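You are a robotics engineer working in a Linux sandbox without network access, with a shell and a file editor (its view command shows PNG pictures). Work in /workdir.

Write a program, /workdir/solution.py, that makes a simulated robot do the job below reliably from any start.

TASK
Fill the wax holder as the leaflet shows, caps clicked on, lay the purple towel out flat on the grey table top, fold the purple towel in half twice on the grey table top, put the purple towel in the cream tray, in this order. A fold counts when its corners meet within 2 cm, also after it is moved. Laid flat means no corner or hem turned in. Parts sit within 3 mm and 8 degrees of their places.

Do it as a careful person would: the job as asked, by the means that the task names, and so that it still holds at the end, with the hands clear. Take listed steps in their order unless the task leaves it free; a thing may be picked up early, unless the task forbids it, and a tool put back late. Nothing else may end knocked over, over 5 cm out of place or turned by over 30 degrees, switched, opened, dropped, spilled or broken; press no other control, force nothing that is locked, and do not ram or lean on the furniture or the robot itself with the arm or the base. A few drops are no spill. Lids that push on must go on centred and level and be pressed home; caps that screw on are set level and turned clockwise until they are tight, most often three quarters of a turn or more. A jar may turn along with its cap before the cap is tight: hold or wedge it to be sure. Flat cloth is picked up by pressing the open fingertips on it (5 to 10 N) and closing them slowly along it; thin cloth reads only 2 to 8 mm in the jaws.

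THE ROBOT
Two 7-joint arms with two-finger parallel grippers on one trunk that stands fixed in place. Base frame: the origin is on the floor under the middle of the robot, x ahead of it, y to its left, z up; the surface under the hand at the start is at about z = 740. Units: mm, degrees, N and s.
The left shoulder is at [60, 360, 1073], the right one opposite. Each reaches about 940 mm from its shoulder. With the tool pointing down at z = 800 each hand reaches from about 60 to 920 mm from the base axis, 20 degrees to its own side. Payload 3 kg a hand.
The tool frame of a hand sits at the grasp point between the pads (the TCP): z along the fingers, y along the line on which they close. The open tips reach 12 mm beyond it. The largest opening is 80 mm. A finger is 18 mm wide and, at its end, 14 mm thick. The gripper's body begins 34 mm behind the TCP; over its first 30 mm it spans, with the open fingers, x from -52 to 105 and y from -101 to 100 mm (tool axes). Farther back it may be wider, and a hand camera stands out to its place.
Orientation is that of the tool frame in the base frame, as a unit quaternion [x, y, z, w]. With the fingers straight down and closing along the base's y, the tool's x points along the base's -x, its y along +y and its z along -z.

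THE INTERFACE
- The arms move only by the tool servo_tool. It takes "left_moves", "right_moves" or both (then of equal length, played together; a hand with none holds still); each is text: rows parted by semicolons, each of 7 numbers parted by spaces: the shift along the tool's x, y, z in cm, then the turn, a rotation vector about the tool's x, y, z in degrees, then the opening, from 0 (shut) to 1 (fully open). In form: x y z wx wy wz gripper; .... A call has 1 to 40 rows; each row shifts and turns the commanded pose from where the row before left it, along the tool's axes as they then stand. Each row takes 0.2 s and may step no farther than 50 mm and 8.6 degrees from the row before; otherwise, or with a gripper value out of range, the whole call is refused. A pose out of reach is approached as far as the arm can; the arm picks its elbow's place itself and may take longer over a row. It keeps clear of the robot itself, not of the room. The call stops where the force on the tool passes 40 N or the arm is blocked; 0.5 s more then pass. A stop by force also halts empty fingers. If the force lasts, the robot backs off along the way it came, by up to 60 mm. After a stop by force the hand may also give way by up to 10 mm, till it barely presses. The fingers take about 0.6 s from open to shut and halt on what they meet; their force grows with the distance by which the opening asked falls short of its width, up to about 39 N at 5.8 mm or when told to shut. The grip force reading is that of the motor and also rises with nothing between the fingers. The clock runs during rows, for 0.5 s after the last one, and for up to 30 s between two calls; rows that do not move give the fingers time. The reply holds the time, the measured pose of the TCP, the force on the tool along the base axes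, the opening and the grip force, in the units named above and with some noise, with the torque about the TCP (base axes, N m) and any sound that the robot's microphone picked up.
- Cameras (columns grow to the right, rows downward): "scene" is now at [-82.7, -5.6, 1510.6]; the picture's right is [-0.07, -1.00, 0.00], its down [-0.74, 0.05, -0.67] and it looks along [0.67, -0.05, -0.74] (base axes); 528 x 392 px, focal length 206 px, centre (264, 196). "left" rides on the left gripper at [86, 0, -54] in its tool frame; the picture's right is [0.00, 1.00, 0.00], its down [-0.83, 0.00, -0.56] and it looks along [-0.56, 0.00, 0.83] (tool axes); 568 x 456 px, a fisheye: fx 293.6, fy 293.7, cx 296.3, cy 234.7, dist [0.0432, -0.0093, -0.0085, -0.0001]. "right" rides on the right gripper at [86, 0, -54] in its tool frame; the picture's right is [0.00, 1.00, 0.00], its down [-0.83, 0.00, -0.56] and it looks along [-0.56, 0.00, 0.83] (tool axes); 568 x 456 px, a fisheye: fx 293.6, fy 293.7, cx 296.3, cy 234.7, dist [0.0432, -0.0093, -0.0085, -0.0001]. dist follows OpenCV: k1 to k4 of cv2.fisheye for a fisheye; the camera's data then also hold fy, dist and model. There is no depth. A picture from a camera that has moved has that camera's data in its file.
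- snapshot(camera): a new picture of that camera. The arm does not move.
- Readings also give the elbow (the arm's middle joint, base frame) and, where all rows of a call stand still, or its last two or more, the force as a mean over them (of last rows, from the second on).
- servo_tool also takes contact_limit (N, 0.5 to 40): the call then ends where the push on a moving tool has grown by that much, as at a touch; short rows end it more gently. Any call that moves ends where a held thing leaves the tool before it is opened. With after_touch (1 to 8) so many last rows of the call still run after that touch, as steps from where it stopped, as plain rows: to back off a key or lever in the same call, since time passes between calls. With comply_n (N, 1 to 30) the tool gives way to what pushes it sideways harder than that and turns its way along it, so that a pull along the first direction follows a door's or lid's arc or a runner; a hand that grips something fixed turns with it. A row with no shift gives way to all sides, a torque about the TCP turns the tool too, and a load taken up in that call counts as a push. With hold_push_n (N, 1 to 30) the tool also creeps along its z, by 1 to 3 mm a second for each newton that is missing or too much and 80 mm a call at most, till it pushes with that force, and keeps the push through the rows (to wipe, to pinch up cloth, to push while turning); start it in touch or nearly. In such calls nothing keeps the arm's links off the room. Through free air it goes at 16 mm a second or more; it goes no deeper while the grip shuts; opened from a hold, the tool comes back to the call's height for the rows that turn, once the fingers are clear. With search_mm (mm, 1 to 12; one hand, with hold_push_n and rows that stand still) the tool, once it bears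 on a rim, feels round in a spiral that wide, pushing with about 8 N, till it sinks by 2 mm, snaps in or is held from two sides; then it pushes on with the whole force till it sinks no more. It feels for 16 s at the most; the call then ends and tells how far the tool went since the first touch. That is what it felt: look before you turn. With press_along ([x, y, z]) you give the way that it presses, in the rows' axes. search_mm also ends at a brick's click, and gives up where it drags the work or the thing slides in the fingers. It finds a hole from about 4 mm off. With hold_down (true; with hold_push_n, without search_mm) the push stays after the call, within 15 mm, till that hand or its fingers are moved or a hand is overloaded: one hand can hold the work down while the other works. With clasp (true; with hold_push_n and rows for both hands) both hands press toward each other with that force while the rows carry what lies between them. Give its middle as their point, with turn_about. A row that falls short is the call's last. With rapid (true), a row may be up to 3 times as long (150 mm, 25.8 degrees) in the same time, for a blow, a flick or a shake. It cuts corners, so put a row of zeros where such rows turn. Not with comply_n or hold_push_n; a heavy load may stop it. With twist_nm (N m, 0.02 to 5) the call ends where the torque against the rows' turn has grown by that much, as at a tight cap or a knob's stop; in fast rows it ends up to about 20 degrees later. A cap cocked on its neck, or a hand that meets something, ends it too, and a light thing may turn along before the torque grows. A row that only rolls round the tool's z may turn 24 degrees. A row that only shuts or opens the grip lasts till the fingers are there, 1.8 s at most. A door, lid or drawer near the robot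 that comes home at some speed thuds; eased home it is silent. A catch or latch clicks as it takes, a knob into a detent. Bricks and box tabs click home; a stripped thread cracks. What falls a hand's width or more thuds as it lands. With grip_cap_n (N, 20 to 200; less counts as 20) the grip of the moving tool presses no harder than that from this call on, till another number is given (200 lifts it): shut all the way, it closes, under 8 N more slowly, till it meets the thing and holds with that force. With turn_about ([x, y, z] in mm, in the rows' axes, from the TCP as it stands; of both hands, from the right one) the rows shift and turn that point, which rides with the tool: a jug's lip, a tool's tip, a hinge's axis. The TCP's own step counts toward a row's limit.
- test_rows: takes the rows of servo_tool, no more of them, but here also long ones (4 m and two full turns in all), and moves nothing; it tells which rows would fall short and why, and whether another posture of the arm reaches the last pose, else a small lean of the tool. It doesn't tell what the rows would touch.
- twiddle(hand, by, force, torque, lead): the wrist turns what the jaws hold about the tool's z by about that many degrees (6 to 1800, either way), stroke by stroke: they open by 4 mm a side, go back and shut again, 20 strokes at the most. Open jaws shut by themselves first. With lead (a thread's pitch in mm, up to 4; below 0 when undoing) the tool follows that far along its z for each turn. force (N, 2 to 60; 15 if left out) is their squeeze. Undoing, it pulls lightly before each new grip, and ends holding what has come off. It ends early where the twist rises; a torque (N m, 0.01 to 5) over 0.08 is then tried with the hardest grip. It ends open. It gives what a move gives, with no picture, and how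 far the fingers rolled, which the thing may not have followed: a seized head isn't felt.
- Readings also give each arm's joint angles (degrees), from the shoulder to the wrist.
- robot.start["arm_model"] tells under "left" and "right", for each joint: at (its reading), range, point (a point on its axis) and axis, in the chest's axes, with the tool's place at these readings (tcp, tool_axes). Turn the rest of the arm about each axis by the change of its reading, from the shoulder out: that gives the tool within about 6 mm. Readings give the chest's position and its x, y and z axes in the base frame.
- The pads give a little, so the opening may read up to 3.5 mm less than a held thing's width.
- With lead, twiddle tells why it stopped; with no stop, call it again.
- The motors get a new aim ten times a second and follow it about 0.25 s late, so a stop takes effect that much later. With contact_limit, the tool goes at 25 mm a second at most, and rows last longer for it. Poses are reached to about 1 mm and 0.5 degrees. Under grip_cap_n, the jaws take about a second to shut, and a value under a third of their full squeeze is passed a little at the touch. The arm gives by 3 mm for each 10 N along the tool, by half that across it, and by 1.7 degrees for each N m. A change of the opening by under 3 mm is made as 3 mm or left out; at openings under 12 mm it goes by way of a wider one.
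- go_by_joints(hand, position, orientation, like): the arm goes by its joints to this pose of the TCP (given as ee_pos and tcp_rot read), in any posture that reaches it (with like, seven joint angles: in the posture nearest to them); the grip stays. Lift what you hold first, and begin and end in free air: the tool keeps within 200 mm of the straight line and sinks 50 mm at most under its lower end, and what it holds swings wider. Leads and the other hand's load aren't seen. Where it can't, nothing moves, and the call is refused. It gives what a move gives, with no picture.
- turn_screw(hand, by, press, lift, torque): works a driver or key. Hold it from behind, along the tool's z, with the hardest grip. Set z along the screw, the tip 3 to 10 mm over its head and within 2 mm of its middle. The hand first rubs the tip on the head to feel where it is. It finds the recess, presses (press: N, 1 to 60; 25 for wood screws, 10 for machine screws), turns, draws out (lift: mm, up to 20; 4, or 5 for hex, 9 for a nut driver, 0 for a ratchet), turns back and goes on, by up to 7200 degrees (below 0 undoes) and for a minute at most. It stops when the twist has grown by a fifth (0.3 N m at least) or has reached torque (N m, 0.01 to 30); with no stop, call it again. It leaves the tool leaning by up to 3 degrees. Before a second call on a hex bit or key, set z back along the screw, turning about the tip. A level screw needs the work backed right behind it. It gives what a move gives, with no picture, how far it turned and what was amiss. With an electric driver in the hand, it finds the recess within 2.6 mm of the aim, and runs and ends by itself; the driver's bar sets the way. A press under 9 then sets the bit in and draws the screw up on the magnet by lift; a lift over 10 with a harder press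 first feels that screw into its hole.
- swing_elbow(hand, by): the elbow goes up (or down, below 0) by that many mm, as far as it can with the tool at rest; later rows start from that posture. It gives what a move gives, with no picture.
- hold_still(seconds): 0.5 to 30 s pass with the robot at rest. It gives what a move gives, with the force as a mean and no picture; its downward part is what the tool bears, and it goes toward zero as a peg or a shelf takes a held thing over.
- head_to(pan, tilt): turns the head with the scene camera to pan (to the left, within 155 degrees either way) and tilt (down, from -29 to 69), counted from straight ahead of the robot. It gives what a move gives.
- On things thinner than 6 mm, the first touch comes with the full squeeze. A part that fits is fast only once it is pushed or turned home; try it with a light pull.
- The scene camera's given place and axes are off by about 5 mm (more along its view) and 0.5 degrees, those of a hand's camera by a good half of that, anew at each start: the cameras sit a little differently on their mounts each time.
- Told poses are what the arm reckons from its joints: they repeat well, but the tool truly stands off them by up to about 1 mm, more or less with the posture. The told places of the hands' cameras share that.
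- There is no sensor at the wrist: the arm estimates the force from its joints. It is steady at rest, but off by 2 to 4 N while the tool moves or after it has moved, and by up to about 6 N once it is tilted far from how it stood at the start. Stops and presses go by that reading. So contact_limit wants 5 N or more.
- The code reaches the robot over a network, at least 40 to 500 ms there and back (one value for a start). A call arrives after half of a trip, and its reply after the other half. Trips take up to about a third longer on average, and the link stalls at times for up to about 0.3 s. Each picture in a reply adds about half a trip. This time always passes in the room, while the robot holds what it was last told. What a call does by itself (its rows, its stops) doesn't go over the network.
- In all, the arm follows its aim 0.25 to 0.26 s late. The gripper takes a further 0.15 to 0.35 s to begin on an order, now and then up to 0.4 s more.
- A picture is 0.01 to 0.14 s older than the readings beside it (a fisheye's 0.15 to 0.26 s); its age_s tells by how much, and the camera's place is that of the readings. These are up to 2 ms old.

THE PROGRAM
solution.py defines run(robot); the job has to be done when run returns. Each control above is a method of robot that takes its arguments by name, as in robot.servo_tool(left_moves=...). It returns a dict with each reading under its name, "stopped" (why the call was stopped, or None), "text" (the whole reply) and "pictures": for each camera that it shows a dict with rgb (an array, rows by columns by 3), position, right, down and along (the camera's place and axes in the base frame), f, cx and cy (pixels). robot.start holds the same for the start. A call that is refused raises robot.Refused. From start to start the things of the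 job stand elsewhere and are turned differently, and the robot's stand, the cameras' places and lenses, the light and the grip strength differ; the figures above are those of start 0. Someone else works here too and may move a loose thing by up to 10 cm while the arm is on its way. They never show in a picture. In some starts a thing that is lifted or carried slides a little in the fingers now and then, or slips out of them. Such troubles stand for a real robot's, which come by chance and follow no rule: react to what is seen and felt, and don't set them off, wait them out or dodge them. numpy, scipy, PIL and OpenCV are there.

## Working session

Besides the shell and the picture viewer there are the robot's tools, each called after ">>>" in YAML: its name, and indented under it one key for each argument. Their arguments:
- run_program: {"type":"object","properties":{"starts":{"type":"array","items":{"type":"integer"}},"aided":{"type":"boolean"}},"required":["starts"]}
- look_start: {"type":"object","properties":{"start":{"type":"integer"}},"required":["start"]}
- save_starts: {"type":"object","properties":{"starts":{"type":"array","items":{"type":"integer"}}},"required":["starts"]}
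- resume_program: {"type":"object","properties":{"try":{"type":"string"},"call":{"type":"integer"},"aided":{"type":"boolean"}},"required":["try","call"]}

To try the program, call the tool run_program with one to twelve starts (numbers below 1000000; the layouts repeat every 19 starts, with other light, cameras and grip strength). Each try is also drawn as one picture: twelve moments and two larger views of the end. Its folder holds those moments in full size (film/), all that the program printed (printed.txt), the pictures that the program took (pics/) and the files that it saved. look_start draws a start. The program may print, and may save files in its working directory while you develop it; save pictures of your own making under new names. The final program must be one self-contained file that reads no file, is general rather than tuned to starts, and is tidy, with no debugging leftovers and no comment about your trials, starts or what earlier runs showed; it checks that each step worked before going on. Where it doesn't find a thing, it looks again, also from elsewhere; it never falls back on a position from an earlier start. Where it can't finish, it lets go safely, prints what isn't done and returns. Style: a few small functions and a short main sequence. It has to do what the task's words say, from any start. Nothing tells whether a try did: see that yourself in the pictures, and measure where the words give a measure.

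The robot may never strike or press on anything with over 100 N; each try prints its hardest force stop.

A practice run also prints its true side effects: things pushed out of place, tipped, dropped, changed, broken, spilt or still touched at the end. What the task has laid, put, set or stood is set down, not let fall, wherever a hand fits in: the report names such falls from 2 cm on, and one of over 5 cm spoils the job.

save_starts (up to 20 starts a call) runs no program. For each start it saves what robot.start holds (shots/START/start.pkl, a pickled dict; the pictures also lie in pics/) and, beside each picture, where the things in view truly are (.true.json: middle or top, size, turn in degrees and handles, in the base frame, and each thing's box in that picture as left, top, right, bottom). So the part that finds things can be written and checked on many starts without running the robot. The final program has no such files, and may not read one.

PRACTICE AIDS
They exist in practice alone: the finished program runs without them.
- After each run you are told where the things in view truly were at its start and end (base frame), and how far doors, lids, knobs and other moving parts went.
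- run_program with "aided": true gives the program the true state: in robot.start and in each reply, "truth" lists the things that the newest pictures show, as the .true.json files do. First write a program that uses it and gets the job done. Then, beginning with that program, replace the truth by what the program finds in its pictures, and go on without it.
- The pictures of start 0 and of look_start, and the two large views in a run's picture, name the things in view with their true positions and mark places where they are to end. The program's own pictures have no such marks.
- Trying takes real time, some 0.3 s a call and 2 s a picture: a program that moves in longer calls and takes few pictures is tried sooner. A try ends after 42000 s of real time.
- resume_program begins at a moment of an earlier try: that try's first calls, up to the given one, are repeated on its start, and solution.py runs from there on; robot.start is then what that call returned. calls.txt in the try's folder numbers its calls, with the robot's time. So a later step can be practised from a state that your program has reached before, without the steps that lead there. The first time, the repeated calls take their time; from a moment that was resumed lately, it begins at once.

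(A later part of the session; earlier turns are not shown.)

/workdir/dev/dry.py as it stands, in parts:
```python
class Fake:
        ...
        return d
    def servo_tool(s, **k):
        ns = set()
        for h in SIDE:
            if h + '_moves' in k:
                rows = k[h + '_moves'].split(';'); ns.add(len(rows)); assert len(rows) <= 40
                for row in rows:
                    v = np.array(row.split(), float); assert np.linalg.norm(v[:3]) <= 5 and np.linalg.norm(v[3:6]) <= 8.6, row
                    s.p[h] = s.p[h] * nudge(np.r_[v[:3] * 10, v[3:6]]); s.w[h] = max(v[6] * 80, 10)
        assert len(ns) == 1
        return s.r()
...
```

View /workdir/dev/a.png

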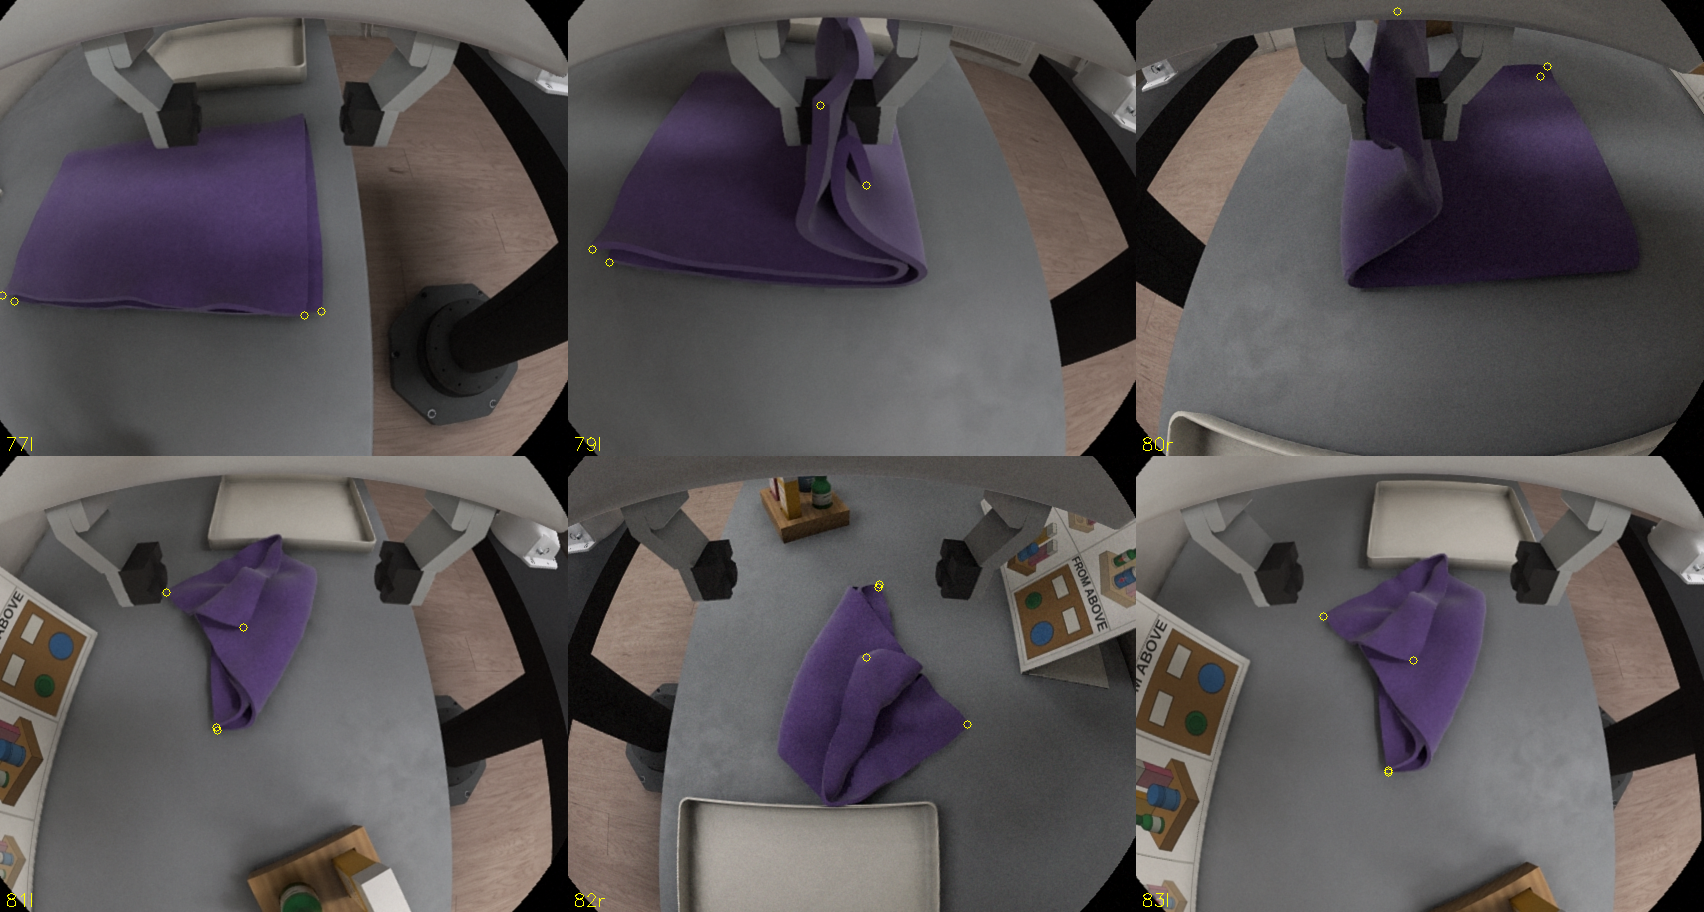

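```bash
cd /workdir; grep -H leant runs/07*/log.txt | sed -E 's/F\[[^]]*\] //g; s/log.txt//; s/servo_tool//' | cut -c6-300; echo; grep -nE "RAISED|choose_grip|search [0-9.]+s cartridge cap" runs/080_start240/log.txt | awk -F: '$1>450' | grep -v "\[62[45].*,12[45]" | cut -c1-150 | tail -60
```

```text
073_start157/:734  {'contact_limit': 8} | l n3 [684.2,276.0,770.1] w58.0/0.0 j[7,40,-3,112,-85,12,-69] t1767.0 ['the left forearm leant on something, up to 25 N', 'stopped in row 3 (left hand): the arm was blocked (forearm on something outside); the commanded pose is now the measured one']
073_start157/:735  {} | l n38 [540.3,330.9,1059.9] w79.9/0.0 j[-8,-2,12,120,1,77,2] t1775.3 ['the left forearm leant on something, up to 9 N']
074_start211/:473  {'hold_push_n': 8} | l n4 [297.4,58.3,756.2] w51.3/0.0 j[21,24,20,150,-73,13,27] | r n4 [310.5,-92.0,756.3] w51.9/0.1 j[-100,-24,164,153,68,1,-98] t826.5 ['the right forearm leant on something, up to 18 N']
074_start211/:474  {'hold_push_n': 8} | l n1 [299.5,58.9,757.9] w6.8/30.4 j[21,23,20,150,-74,12,28] | r n1 [310.5,-93.1,756.5] w10.4/32.6 j[-99,-24,163,153,69,1,-99] t829.3 ['the left wrist leant on something, up to 35 N', 'hardest press of base, trunk or arm so far: 35 N']
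074_start211/:475  {} | l n3 [292.7,57.7,777.9] w6.6/29.7 j[18,19,24,153,-66,13,21] | r n3 [310.4,-90.7,778.9] w9.5/28.9 j[-86,-21,149,156,61,6,-91] t830.8 ['the left wrist leant on something, up to 20 N', 'hardest press of base, trunk or arm so far: 35 N']
078_start211/:14  {'hold_push_n': 8} | l n1 [308.6,58.5,757.8] w8.8/35.9 j[15,25,25,148,-74,15,26] | r n1 [321.1,-92.4,756.9] w13.9/34.6 j[-102,-24,164,153,67,2,-99] t834.6 ['the right forearm leant on something, up to 20 N']
078_start211/:15  {} | l n3 [303.6,59.0,778.8] w8.7/36.1 j[12,20,29,152,-66,15,19] | r n3 [319.7,-91.1,779.9] w13.8/34.3 j[-88,-21,150,156,60,6,-92] t835.9 ['the right forearm leant on something, up to 15 N']

452:   # put_down RAISED Surprise('the hand did not arrive')
490:   # search 0.9s cartridge cap [678.3,450.2,751.5] y99 t90 sc 0.95
503:   # choose_grip 1.5s cartridge cap c83 [688.2,451.8,757.4] y9 t150 side 1
520:   # put_down RAISED Surprise('the part slipped out')
556:   # search 1.0s cartridge cap [861.2,-404.8,740.0] y29 t0 sc 0.27
567:   # choose_grip 2.1s cartridge cap c19 [634.5,518.0,756.4] y171 t165 side 1
611:   # search 0.5s cartridge cap [639.1,408.9,751.5] y-135 t90 sc 0.96
626:   # choose_grip 1.1s cartridge cap c73 [632.1,416.0,757.4] y135 t150 side 1
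670:   # search 0.5s cartridge cap [610.7,438.1,751.5] y45 t90 sc 0.96
684:   # choose_grip 1.1s cartridge cap c73 [622.1,426.8,757.4] y135 t150 side 1
728:   # search 0.5s cartridge cap [610.0,437.7,751.5] y45 t90 sc 0.97
742:   # choose_grip 1.1s cartridge cap c73 [621.3,426.4,757.4] y135 t150 side 1
786:   # search 0.5s cartridge cap [629.0,418.9,751.5] y-135 t90 sc 0.98
801:   # choose_grip 1.1s cartridge cap c73 [621.9,425.9,757.4] y135 t150 side 1
845:   # search 0.5s cartridge cap [610.3,437.1,751.5] y45 t90 sc 0.97
859:   # choose_grip 1.1s cartridge cap c73 [621.7,425.8,757.4] y135 t150 side 1
903:   # search 0.4s cartridge cap [610.3,437.3,751.5] y45 t90 sc 0.98
917:   # choose_grip 1.1s cartridge cap c73 [621.7,426.0,757.4] y135 t150 side 1
961:   # search 0.5s cartridge cap [610.3,438.0,751.5] y45 t90 sc 0.97
975:   # choose_grip 1.1s cartridge cap c73 [621.5,426.7,757.4] y135 t150 side 1
1019:   # search 0.4s cartridge cap [631.8,416.6,751.5] y-135 t90 sc 0.97
1034:   # choose_grip 1.1s cartridge cap c73 [624.7,423.7,757.4] y135 t150 side 1
1078:   # search 0.4s cartridge cap [610.4,437.3,751.5] y45 t90 sc 0.98
```

```bash
cd /workdir && wc -l src/*.py && ls dev runs | head -150
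```

```text
  247 src/a_core.py
  122 src/b_things.py
  267 src/c_vision.py
  126 src/d_plan.py
  464 src/e_holder.py
   91 src/f_sight.py
  300 src/f_towel.py
  186 src/f_wfold.py
   30 src/g_main.py
 1833 total
dev:
a.png
att.py
b.png
b.sh
base.py
cl.py
data.py
drop.py
dry.py
e1.py
e10.py
e11.py
e12.py
e13.py
e14.py
e15.py
e16.py
e17.py
e18.py
e2.py
e3.py
e4.py
e5.py
e6.py
e7.py
e8.py
e9.py
ed.py
fallen.py
fl.py
geo.py
hook.py
layouts.py
m1.py
m2.py
m3.py
m4.py
m5.py
main1.py
main2.py
ov.sh
own.py
p1.py
p2.py
p3.py
run1.py
sc0.png
sc10.png
sheet.py
show.py
sq.py
t.sh
tips.py
tr.py
truthy.py
tw.py
v1.py
v2.py
v3.py
x1.py
x10.py
x11.py
x2.py
x3.py
x4.py
x5.py
x6.py
x7.py
x8.py
x9.py
zoom.py

runs:
002_start0
003_start0
004_start0
005_start0
006_start0
007_start0
008_start0
009_start0
010_start0
011_start0
012_start0
013_start0
014_start0
015_start0
016_start0
017_start0
018_start0
019_start0
020_start0
021_start0
022_start0
023_start0
024_start0
025_start0
026_start0
027_start0
028_start0
029_start100
029_start101
029_start102
029_start103
030_start101
030_start103
030_start104
030_start105
030_start106
030_start107
030_start108
030_start109
031_start2
032_start100
033_start100
034_start114
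034_start116
034_start118
034_start120
035_start116
035_start120
035_start131
036_start133
036_start134
036_start136
036_start137
036_start139
036_start140
036_start141
036_start143
036_start145
036_start147
037_start147
038_start147
039_start147
040_start147
041_start147
042_start147
043_start147
044_start147
045_start147
046_start147
047_start147
048_start152
048_start155
048_start157
048_start160
048_start163
048_start165
```

```bash
cd /workdir && cat src/a_core.py src/b_things.py src/g_main.py
```

```text
"""Fill the wax holder, then lay the towel flat, fold it twice and put it in the tray.

Lengths are in mm and angles in degrees, in the robot's base frame.
"""
from collections import namedtuple
from contextlib import contextmanager
from functools import lru_cache
from itertools import product

import cv2
import numpy as np
from scipy import ndimage
from scipy.spatial import cKDTree
from scipy.spatial.transform import Rotation

TABLE = 740.0
TABLE_SIZE = np.array([730.0, 1380.0])
ABOVE_PARTS = 884.0
HIGH = 1060.0  # the fingers clear all that stands on the table
UP = np.array([0.0, 0.0, 1.0])
DOWN = Rotation.from_quat([0, 1, 0, 0])
SIDE = {"left": 1, "right": -1}
OTHER = {"left": "right", "right": "left"}
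SHOULDER = {hand: np.array([60.0, 360.0 * side, 1073.0]) for hand, side in SIDE.items()}
PLAIN_POSTURE = [0, 0, 0, 130, 0, 55, 0]
WRIST_RADIUS = 78.0
LEAST_REACH = 222.0  # from the shoulder to the wrist, with the elbow all but fully bent


class Failed(Exception):
    """A step that could not be done."""


class Surprise(Exception):
    """Something is not as it was last seen; a fresh look may put it right."""


@contextmanager
def looking_again():
    """Give up the steps in hand at a surprise, and say why."""
    try:
        yield
    except Surprise as surprise:
        print("looking again:", surprise)


# ---------------------------------------------------------------- geometry

def about(axis, angle):
    return Rotation.from_euler(axis, angle, degrees=True)


def facing(yaw=0.0, tilt=0.0, roll=0.0):
    """Fingers down and turned by yaw; tilt swings them away from the camera, roll to the tool's y."""
    return about("z", yaw) * DOWN * about("y", -tilt) * about("x", -roll)


def unit(v):
    return np.asarray(v, float) / (np.linalg.norm(v) + 1e-12)


def at(xy, z):
    return np.array([xy[0], xy[1], z], float)


def heading(v):
    return np.degrees(np.arctan2(v[1], v[0]))


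def wrap(angle, period=360.0):
    return (angle + period / 2) % period - period / 2


class Pose(namedtuple("Pose", "pos rot")):
    """A frame: where its origin is and how it is turned."""

    def __mul__(self, other):
        return Pose(self.apply(other.pos), self.rot * other.rot)

    def apply(self, points):
        return self.pos + np.asarray(points, float) @ self.rot.as_matrix().T

    def inv(self):
        return Pose(-self.rot.inv().apply(self.pos), self.rot.inv())

    def raised(self, by):
        return Pose(self.pos + by * UP, self.rot)

    def tilt(self):
        return np.degrees(np.arccos(np.clip(self.rot.apply(UP)[2], -1, 1)))


def standing(x, y, yaw=0.0, z=TABLE):
    return Pose(np.array([x, y, z], float), about("z", yaw))


def lying(pose):
    return bool(45 < pose.tilt() < 135)


def nudge(change):
    """The frame for a shift in mm and a turn in degrees."""
    return Pose(np.array(change[:3], float), Rotation.from_rotvec(change[3:], degrees=True))


def lean_and_yaw(hand, pos, rot):
    """Split an orientation into a lean and the yaw that lies within the wrist's range."""
    axis = rot.apply(UP)
    lean = np.cross(-UP, axis)
    lean *= np.arctan2(np.linalg.norm(lean), -axis[2]) / (np.linalg.norm(lean) + 1e-12)
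    yaw = heading((Rotation.from_rotvec(-lean) * rot).apply([-1, 0, 0]))
    middle = heading(pos - SHOULDER[hand]) - 45 * SIDE[hand]
    return lean, middle + wrap(yaw - middle)


# ---------------------------------------------------------------- arms

Way = namedtuple("Way", "pos rot opening", defaults=(None, None, None))


def wrist_of(hand, tool):
    """Where the wrist is for a pose of the tool, counted from the shoulder."""
    axis, offset = tool.rot.apply(UP), tool.pos - SHOULDER[hand]
    return offset - 207 * axis - 88 * unit(np.cross(axis, np.cross(UP, offset)))


def uncramped(hand, way):
    """A way, shifted away from the shoulder if the elbow can't bend enough for it."""
    wrist = wrist_of(hand, way)
    short = np.sqrt(max(0, LEAST_REACH ** 2 - wrist[2] ** 2)) - np.linalg.norm(wrist[:2])
    return way._replace(pos=way.pos + max(0, short) * unit(at(wrist, 0)))


def path(hand, start, ways, step, turn, least_rows=1):
    """Poses, one for each row, that lead from the start through the ways."""
    poses = [start]
    for way in ways:
        last = poses[-1]
        way = Way(*(old if new is None else new for old, new in zip(last, way)))
        lean, yaw = lean_and_yaw(hand, last.pos, last.rot)
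        to_lean, to_yaw = lean_and_yaw(hand, way.pos, way.rot)
        angle = abs(to_yaw - yaw) + np.degrees(np.linalg.norm(to_lean - lean))
        rows = int(np.ceil(max(np.linalg.norm(way.pos - last.pos) / step, angle / turn, least_rows)))
        for s in np.arange(1, rows + 1) / rows:
            rot = Rotation.from_rotvec(lean + s * (to_lean - lean)) * facing(yaw + s * (to_yaw - yaw))
            poses.append(Way(last.pos + s * (way.pos - last.pos), rot, way.opening))
    return poses[1:]


class Rig:
    """The robot, with its latest readings and the corrections for its hand cameras."""

    def __init__(self, robot):
        self.robot = robot
        self.now = robot.start
        self.opening = {hand: self.width(hand) for hand in SIDE}
        self.mount = {hand: np.zeros(6) for hand in SIDE}

    def pos(self, hand):
        return np.array(self.now[hand + "_ee_pos"], float)

    def rot(self, hand):
        return Rotation.from_quat(self.now[hand + "_tcp_rot"])

    def width(self, hand):
        return self.now[hand + "_grip_width"]

    def holds(self, hand):
        """Whether the jaws were told to shut and have something between them."""
        return self.opening[hand] == 0 and 0.8 < self.width(hand) < 50

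    def tool(self, hand):
        return Pose(self.pos(hand), self.rot(hand))

    def heard(self, sound):
        return any(line.startswith("heard") and sound in line for line in self.now["text"].splitlines())

    def wait(self, seconds):
        self.now = self.robot.hold_still(seconds=seconds)

    def look(self, hand):
        self.wait(0.5)
        picture = self.robot.snapshot(camera=hand)["pictures"][hand]
        return View(picture, self.tool(hand), self.width(hand), self.mount[hand])

    def paths(self, ways, step, turn):
        """For each hand the poses that lead through its ways; the hands arrive at each way together."""
        poses = {hand: [Way(*self.tool(hand), self.opening[hand])] for hand in ways}
        for stops in zip(*ways.values()):
            rows = max(len(path(hand, poses[hand][-1], [stop], step, turn)) for hand, stop in zip(ways, stops))
            for hand, stop in zip(ways, stops):
                poses[hand] += path(hand, poses[hand][-1], [stop], step, turn, rows)
        return {hand: [uncramped(hand, pose) for pose in poses[hand][1:]] for hand in ways}

    def rows(self, hand, poses):
        pos, rot, rows = self.pos(hand), self.rot(hand), []
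        for pose in poses:
            shift = rot.inv().apply(pose.pos - pos) / 10
            turn = (rot.inv() * pose.rot).as_rotvec(degrees=True)
            rows.append(" ".join("%.4f" % v for v in (*shift, *turn, np.clip(pose.opening / 80, 0, 1))))
            pos, rot = pose.pos, pose.rot
        return "; ".join(rows)

    def move(self, ways, step=34, turn=8, **limits):
        """Play the ways of one or both hands; tell whether all of them were reached."""
        goals = self.paths(ways, step, turn)
        for first in range(0, max(map(len, goals.values())), 40):
            part = {hand: poses[first:first + 40] for hand, poses in goals.items()}
            self.now = self.robot.servo_tool(
                **{hand + "_moves": self.rows(hand, part[hand]) for hand in part}, **limits)
            self.opening.update({hand: part[hand][-1].opening for hand in part})
            if self.now["stopped"] or not all(self.near(hand, part[hand][-1]) for hand in part):
                return False
        return True

    def near(self, hand, pose):
        off = (self.rot(hand).inv() * pose.rot).magnitude()
        return np.linalg.norm(self.pos(hand) - pose.pos) < 8 and np.degrees(off) < 4

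    def stay(self, hands, opening=None, rows=1, **limits):
        """Rows that stand still, to work the jaws or to press."""
        for hand in hands:
            self.opening[hand] = self.opening[hand] if opening is None else opening
        self.now = self.robot.servo_tool(**{
            hand + "_moves": "; ".join(["0 0 0 0 0 0 %.4f" % min(self.opening[hand] / 80, 1)] * rows)
            for hand in hands}, **limits)
        return not self.now["stopped"]

    def can(self, hand, ways):
        """Whether the arm could follow the ways from its present posture."""
        rows = self.rows(hand, self.paths({hand: ways}, 400, 90)[hand])
        try:
            return "fall short" not in self.robot.test_rows(**{hand + "_moves": rows})["text"]
        except self.robot.Refused:
            return False

    def wound(self, hand, allowed=30):
        """Whether the elbow has wandered far from its plain posture, or the wrist has turned over."""
        joints = self.now[hand + "_joint angles"]
        return abs(joints[2]) > allowed or abs(joints[4]) > 100

    def unwind(self, hand):
        try:
            self.now = self.robot.go_by_joints(hand=hand, position=self.pos(hand).tolist(), like=PLAIN_POSTURE,
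                                               orientation=self.rot(hand).as_quat().tolist())
        except self.robot.Refused:
            pass


# ---------------------------------------------------------------- things

def box(length, width, x=0.0, y=0.0):
    return np.array([[1, 1], [-1, 1], [-1, -1], [1, -1]]) * [length / 2, width / 2] + [x, y]


def disc(diameter, x=0.0, y=0.0):
    angles = np.radians(np.arange(0, 360, 11.25))
    return np.c_[np.cos(angles), np.sin(angles)] * diameter / 2 + [x, y]


def between(start, end, spacing):
    count = int(np.ceil(np.linalg.norm(end - start) / spacing))
    return start + (np.arange(count)[:, None] + 0.5) / count * (end - start)


class Solid:
    """A convex body of one colour, drawn between an outline at its foot and one at its top."""

    def __init__(self, colour, outline, foot, top, taper=(1, 1), lean=0):
        self.colour, self.outline, self.foot, self.top, self.taper = colour, outline, foot, top, taper
        count, middle = len(outline), outline.mean(0)
        low = np.c_[outline, [foot] * count]
        high = np.c_[middle + (outline - middle) * taper + [lean, 0], [top] * count]
        walls = np.cross(np.roll(low, -1, 0) - low, high - low)
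        self.normals = np.r_[walls / np.linalg.norm(walls, axis=1)[:, None], [-UP, UP]]
        self.offsets = (self.normals * np.r_[low, low[:1], high[:1]]).sum(1)
        self.corners = np.r_[low, high]
        edges = [edge for i in range(count) for edge in (
            (low[i - 1], low[i], (i - 1) % count, count), (high[i - 1], high[i], (i - 1) % count, count + 1),
            (low[i], high[i], (i - 1) % count, i))]
        spacing = max(4, np.ptp(outline) / 50)
        marks = [(point, a, b) for start, end, a, b in edges for point in between(start, end, spacing)]
        self.marks = np.array([mark[0] for mark in marks])
        self.faces = np.array([mark[1:] for mark in marks])

    def shifted(self, by):
        return Solid(self.colour, self.outline + by[:2], self.foot + by[2], self.top + by[2], self.taper)

    def depth(self, points):
        """How far the points lie inside."""
        return (self.offsets - points @ self.normals.T).min(-1)

    def blocks(self, eye, points):
        """Whether the body stands between the eye and each point."""
        rate = (points - eye) @ self.normals.T
        share = (self.offsets - 0.3 - self.normals @ eye) / np.where(abs(rate) < 1e-9, 1e-9, rate)
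        return np.where(rate < 0, share, 0).max(1) < np.where(rate > 0, share, 1).min(1).clip(max=1)


class Kind:
    """A sort of thing: its solids, the heights to grip it at and the other ways it may lie."""

    def __init__(self, name, solids, grips=(), falls=()):
        self.name, self.solids, self.grips = name, solids, grips
        self.hollow, self.in_shade = name.endswith("cap"), self
        self.height = max(solid.top for solid in solids)
        self.round = len(solids[0].outline) > 4
        self.spins = range(0, 360, 15 if self.round else 180)
        self.skin = thinned(np.concatenate([np.r_[s.corners, s.marks, faces_of(s)] for s in solids]))
        self.middle = self.height / 2 * UP
        self.rests = [standing(0, 0)] + [self.resting(rot) for rot in falls]

    def resting(self, rot):
        return Pose(at(-rot.apply(self.solids[0].corners.mean(0)), TABLE - rot.apply(self.skin)[:, 2].min()), rot)


def faces_of(solid):
    """Points spread over the walls of a solid."""
    low, high = np.split(solid.corners, 2)
    rings = [low + s * (high - low) for s in np.linspace(0, 1, int((solid.top - solid.foot) / 14) + 2)]
    return np.concatenate([between(ring[i - 1], ring[i], 14) for ring in rings for i in range(len(ring))])


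def thinned(points):
    return points[np.sort(np.unique(np.round(points / 7), axis=0, return_index=True)[1])]


def cartridge(colour):
    solids = [Solid(colour, box(43.4, 22.6), 0.3, 100), Solid("white", box(39.5, 18), 100, 114),
              Solid(colour, box(34, 11), 114, 120, (1, 0.6))]
    return Kind(colour + " cartridge", solids, (93, 99), (ON_FACE, ON_SIDE))


ON_FACE, ON_SIDE, UPSIDE_DOWN = about("x", 90), about("y", 90), about("x", 180)
HOLES = [box(46.4, 25.4, -36, 32), box(46.4, 25.4, 36, 32), disc(36.4, -36, -26), disc(46.4, 36, -26)]
HOLDER = Kind("holder", [Solid("wood", box(148, 124), 0, 34)] + [Solid("dark", hole, 33, 34) for hole in HOLES])
YELLOW, PINK = cartridge("yellow"), cartridge("pink")
TALC = Kind("talc shaker", [Solid("blue", disc(44), 1.5, 70), Solid("white", disc(37.5), 70, 81)], (60, 66, 83), (ON_FACE,))
OIL = Kind("oil bottle", [Solid("green", disc(33.5), 1.5, 64), Solid(None, disc(33.5), 64, 80, (0.5, 0.5)),
                          Solid("green", disc(20), 80, 96)], (92,), (ON_FACE,))
TALC_CAP = Kind("talc cap", [Solid("blue", disc(44), 0, 16.5)], (14,), (ON_FACE,))
CAP = Kind("cartridge cap", [Solid("white", box(44, 23), 0, 26)], (16, 19), (ON_FACE, ON_SIDE))
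CAP.in_shade = Kind("cartridge cap", [Solid("shaded", box(44, 23), 0, 26)])
CAP.rim = Kind("rim", [Solid("rim", box(42.5, 21.5), 0, 26)])
CAP.rim.rests = [CAP.resting(UPSIDE_DOWN)]
TALC_CAP.rim = Kind("rim", [Solid("rim", disc(42.5), 0, 16.5)])
TRAY = Kind("tray", [Solid("white", box(275, 235), 0, 28)])
LEAFLET = Kind("leaflet", [Solid("white", box(193, 420), 0, 265, (0.02, 1), 54)])

# The leaflet's steps: each part with its place in the holder's frame.
STEPS = [(YELLOW, (-36, 32, 6)), (PINK, (36, 32, 6)), (TALC, (36, -26, 6)), (OIL, (-36, -26, 6)),
         (TALC_CAP, (36, -26, 76)), (CAP, (-36, 32, 106)), (CAP, (36, 32, 106))]

# The hand as boxes (lowest corner, highest corner) in the tool frame: palm, back, camera, wrist.
BODY = np.array([[[-22, -102, -112], [22, 102, -34]], [[-52, -18, -86], [0, 18, -44]],
                 [[0, -22, -100], [106, 22, -37]], [[-55, -90, -230], [55, 90, -104]]], float)


def fingers(opening):
    half = opening / 2
    one = np.array([[[-9, half, -6], [9, half + 14, 12]], [[-11, half + 4, -34], [11, half + 27, -6]]])
    return np.concatenate([one, np.sort(one * [1, -1, 1], axis=1)])


def block(low, high):
    return Solid(None, box(*(high - low)[:2], *(high + low)[:2] / 2), low[2], high[2])


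HAND = Kind("hand", [block(low - 8, high + 8) for low, high in BODY])


# ---------------------------------------------------------------- the job

def leave(bench):
    """Put down what is still held and take both hands clear."""
    with looking_again():
        if bench.hold:
            bench.use(bench.hold.hand)
            for spot in free_spots(bench, bench.hold.part, bench.hand)[:1]:
                set_on_table(bench, Pose(at(spot, TABLE), bench.tool().rot))
        lay_down(bench)
        for hand in SIDE:
            bench.park(hand)


def run(robot):
    bench = Bench(Rig(robot))
    to_do = ["fill the wax holder", "lay out and fold the towel and put it in the tray"]
    try:
        survey(bench, calibrate=True)
        calibrate_right(bench)
        find_tray(bench)
        fill_holder(bench)
        del to_do[0]
        put_towel_away(bench)
        print("done")
    except (Failed, Surprise) as trouble:
        print("%s; not done: %s" % (trouble, "; ".join(to_do)))
    leave(bench)
```

```bash
cd /workdir && cat src/f_wfold.py
```

```text
# ---------------------------------------------------------------- folding

# How to fold: the pinch (from the hem, from the sides, opening, lean and push), the arc and where it ends.
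# The hands stop short by what their jaws have gathered: the full length less the length that is drawn taut.
# The first fold ends a little aside, since in the second the inner layer has the shorter way round.
Fold = namedtuple("Fold", "layers inside inset opening lean push least rise end_height end_lean length aside size")
FIRST_FOLD = Fold(1, 15, 30, 50, 0, 7, 0, 105, 772, 0, 427, -13, (298, 207))
SECOND_FOLD = Fold(2, 18, 28, 52, 6, 8, 5.6, 55, 788, -15, 335, 2, (207, 149))
LAYER = 5.0
PILE = 14.0  # four layers under a fingertip


def hem_poses(corners, ahead, offset, inset, z, lean):
    """The poses of both hands at the left and right corner of a hem; lean points the fingers ahead."""
    turn = about("z", heading(ahead))
    return {hand: Pose(at(corner, z) + turn.apply([offset[0], offset[1] - side * inset, 0]),
                       turn * about("y", -lean) * facing(-90 * side))
            for (hand, side), corner in zip(SIDE.items(), corners)}


def corners_below(bench, layers):
    """The towel's corners, each as the hand on its side sees it."""
    left, right = (corners_in(towel_outline([bench.rig.look(hand)], bench.towel, layers * LAYER)) for hand in SIDE)
    return np.array([left[0], right[1], right[2], left[3]])


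def take_hem(bench, outline, how):
    """Pinch the near hem at both ends, with all of its layers; return the towel's corners and the hands' poses."""
    rig, z = bench.rig, PINCH_LEVEL + (how.opening / 2 + 14) * np.sin(np.radians(how.lean))
    for attempt in range(4):
        corners, opening = corners_in(outline), how.opening + 4 * attempt
        tools = hem_poses(corners[:2], ahead_of(corners), (how.inside, 0), how.inset, z, how.lean)
        rig.move({hand: [Way(at(tool.pos, 880), tool.rot, opening)] for hand, tool in tools.items()})
        near = corners_below(bench, how.layers)[:2]
        tools = hem_poses(near, ahead_of(corners), (how.inside, 0), how.inset, z, how.lean)
        if np.allclose(near, corners[:2], atol=15) and pinch(bench, tools, opening, how.push, how.least):
            return corners, tools
        outline = overlook(bench, how.layers * LAYER)
    raise Surprise("the towel's hem can't be taken")


def swing_over(bench, starts, far_corners, ahead, how, arc):
    """Carry the hem along a part of an arc to the far corners, given in shares of its length and its height."""
    short = [0.9 * (how.length - (corner - starts[hand].pos[:2]) @ ahead) - SIDE[hand] * how.aside / 3
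             for hand, corner in zip(SIDE, far_corners)]
    ends = hem_poses(far_corners - np.outer(short, ahead), ahead, (0, how.aside), how.inset, how.end_height, how.end_lean)
    ways = {hand: [] for hand in SIDE}
    for hand, (share, height) in product(SIDE, arc):
        start, end = starts[hand], ends[hand]
        pos = start.pos + share * (end.pos - start.pos) + height * how.rise * UP
        turn = Rotation.from_rotvec(share * (end.rot * start.rot.inv()).as_rotvec())
        ways[hand].append(Way(*leaning(hand, pos, turn * start.rot)))
    if not carry(bench, ways, step=20):
        raise Surprise("the hem can't be carried over")


def is_folded(outline, how):
    """Whether an outline has the size that a true fold leaves, and is about as full."""
    sides = np.sort(sides_of(corners_in(outline)))
    return area_of(outline) > 0.46 / how.layers and np.allclose(sides, sorted(how.size * 2), atol=14)


def fold(bench, outline, how):
    """Fold the near hem onto the far one; return the new outline."""
    rig = bench.rig
    corners, tools = take_hem(bench, outline, how)
    ahead, (far, y) = ahead_of(corners), corners[2:].mean(0)
    back = max(30, far - min(745, far_limit(bench, y) + 35)) * ahead
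    starts = {hand: Pose(at(tool.pos[:2] - back, 776), tool.rot) for hand, tool in tools.items()}
    carry(bench, {hand: [Way(*leaning(hand, *start))] for hand, start in starts.items()})
    starts = {hand: Pose(rig.pos(hand), start.rot) for hand, start in starts.items()}
    expected = corners - back - 10 * ahead
    swing_over(bench, starts, expected[:1:-1], ahead, how, [(0.15, 0.55), (0.35, 1), (0.62, 0.85)])
    seen = corners_below(bench, how.layers)
    if not np.allclose(seen[2:], expected[2:], atol=35):
        raise Surprise("the towel's far hem has moved")
    swing_over(bench, starts, seen[:1:-1], ahead, how, [(0.88, 0.12), (1, 0)])
    release(bench, list(SIDE), 20 + 8 * how.layers, at(ahead, 0))
    bench.towel = seen[2:].mean(0) - ahead * how.size[1] / 2
    outline = overlook(bench, 2 * how.layers * LAYER)
    if not is_folded(outline, how):
        raise Surprise("the fold's corners don't meet")
    return outline


def spin(bench, outline):
    """Press on the folded towel with the open right hand and turn it, its open edge to the left; return its outline."""
    corners, (x, y) = corners_in(outline), bench.place
    start = Pose(at(corners.mean(0), PINCH_LEVEL + 7), facing(heading(ahead_of(corners))))
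    right, left = lane_of(bench)
    roomy = np.array([x + 170, max(y, right + 187)])
    bench.towel = np.minimum(roomy, [np.inf, left - 215])
    bench.rig.move({"left": [Way(np.array([480, 330, 1000]))]})
    slide(bench, {"right": start}, {"right": [Way(roomy, start.rot), Way(roomy, facing(108)), Way(bench.towel, facing(95))]})
    outline = overlook(bench, 2 * LAYER)
    if not np.allclose(sides_of(corners_in(outline)), FIRST_FOLD.size[::-1] * 2, atol=25):
        raise Surprise("the folded towel did not turn")
    return outline


def press_corner(bench, outline):
    """Stroke the uppermost corner, which the pinch leaves bent up, down on the others."""
    corners = corners_in(outline)
    ways = [Way(*leaning("left", *hem_poses(corners[:1:-1], ahead_of(corners), (-back, 0), 16, z, 0)["left"]), 0)
            for back, z in ((65, 810), (60, 780), (20, 775), (20, 766), (20, 860))]
    if bench.rig.move({"left": ways[:1]}) and bench.rig.move({"left": ways[1:-1]}, step=10):
        bench.rig.stay(["left"], rows=4, hold_push_n=8)
    bench.rig.move({"left": ways[-1:]}, step=15)


def astride(pin, turn, opening):
    """The way that has the inner fingertip on the folded towel and the outer one on the table beside it."""
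    rot = turn * facing(roll=-np.degrees(np.arcsin(PILE / (max(opening, 34) + 14))))
    return Way(pin - rot.apply([0, -max(opening, 16) / 2, 12]), rot, opening)


def draw_flat(bench):
    """Open the right hand with its outer finger at rest, so that the inner one draws the gathered edge flat."""
    rig = bench.rig
    rig.stay(["right"], rows=4, hold_push_n=5)
    ways = [Way(rig.tool("right").apply([0, -by, 0]), opening=min(80, 20 + 2 * by)) for by in range(2, 37, 2)]
    rig.move({"right": ways}, hold_push_n=5)
    rig.move({"right": [Way(rig.pos("right") + 90 * UP)]}, step=15)


def gather(bench, outline):
    """Pin the towel with one finger and gather its open edge with the other; tell whether all layers are held."""
    rig, corners = bench.rig, corners_in(outline)
    turn = about("z", heading(ahead_of(corners)))
    inward = turn.apply([-48, -76, 0])
    rig.move({"right": [astride(at(corners[3], 890) + inward, turn, 80)]})
    corner = corners_in(towel_outline([rig.look("right")], bench.towel, PILE))[3]
    pin = at(corner, TABLE + PILE) + inward
    if not (np.allclose(corner, corners[3], atol=15) and rig.move({"right": [astride(pin + 25 * UP, turn, 80)]})):
        return False
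    rig.move({"right": [astride(pin, turn, 80)]}, step=5, contact_limit=10)
    rig.stay(["right"], rows=4, hold_push_n=9)
    pin[2] += rig.pos("right")[2] - astride(pin, turn, 80).pos[2]
    rig.move({"right": [astride(pin, turn, opening) for opening in (*range(76, 19, -4), 0)]}, hold_push_n=9)
    rig.stay(["right"], 0)
    if rig.width("right") > 9:
        return True
    rig.move({"right": [Way(rig.pos("right") + 8 * UP, turn * DOWN)]})
    draw_flat(bench)


def lay_in_tray(bench):
    """Lift the gathered towel, turn it lengthwise to the tray and trail it in."""
    frame, start = bench.tray * standing(0, 0, 90 if bench.tray.pos[0] > 520 else -90, 0), bench.rig.pos("right")
    lift = [Way(at(start - inward * ACROSS, z)) for inward, z in ((5, 805), (60, 905), (120, 990))]
    lay = [Way(*leaning("right", at(frame.apply([25, 95 - inward, 0]), z), frame.rot * DOWN))
           for inward, z in ((170, 990), (170, 905), (110, 850), (50, 805), (0, 776))]
    carry(bench, {"right": lift + lay}, turn=6)
    draw_flat(bench)
    bench.towel = bench.tray.pos[:2]


def put_in_tray(bench, outline):
    press_corner(bench, outline)
    find_tray(bench)
    for _ in range(3):
        if gather(bench, outline):
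            lay_in_tray(bench)
        view = bench.look_from(Pose(at(bench.towel + [60, 0], 980), facing(0, -20)))
        outline = towel_outline([view], bench.towel, 4 * LAYER)
        bench.towel = outline.mean(0)
        if not is_folded(outline, SECOND_FOLD):
            raise Surprise("the towel has come unfolded")
        if TRAY.solids[0].depth(bench.tray.inv().apply(np.insert(outline, 2, TABLE + 10, axis=1))).min() > -3:
            return
    raise Surprise("the towel is not in the tray")


def put_towel_away(bench):
    bench.towel = bench.cloth[:, :2].mean(0)
    bench.cloth = bench.cloth[:0]
    bench.place = towel_place(bench)
    for _ in range(3):
        with looking_again():
            outline = fold(bench, lay_flat(bench), FIRST_FOLD)
            outline = fold(bench, spin(bench, outline), SECOND_FOLD)
            return put_in_tray(bench, outline)
        lay_down(bench)
    raise Failed("the towel is not folded and in the tray")
```

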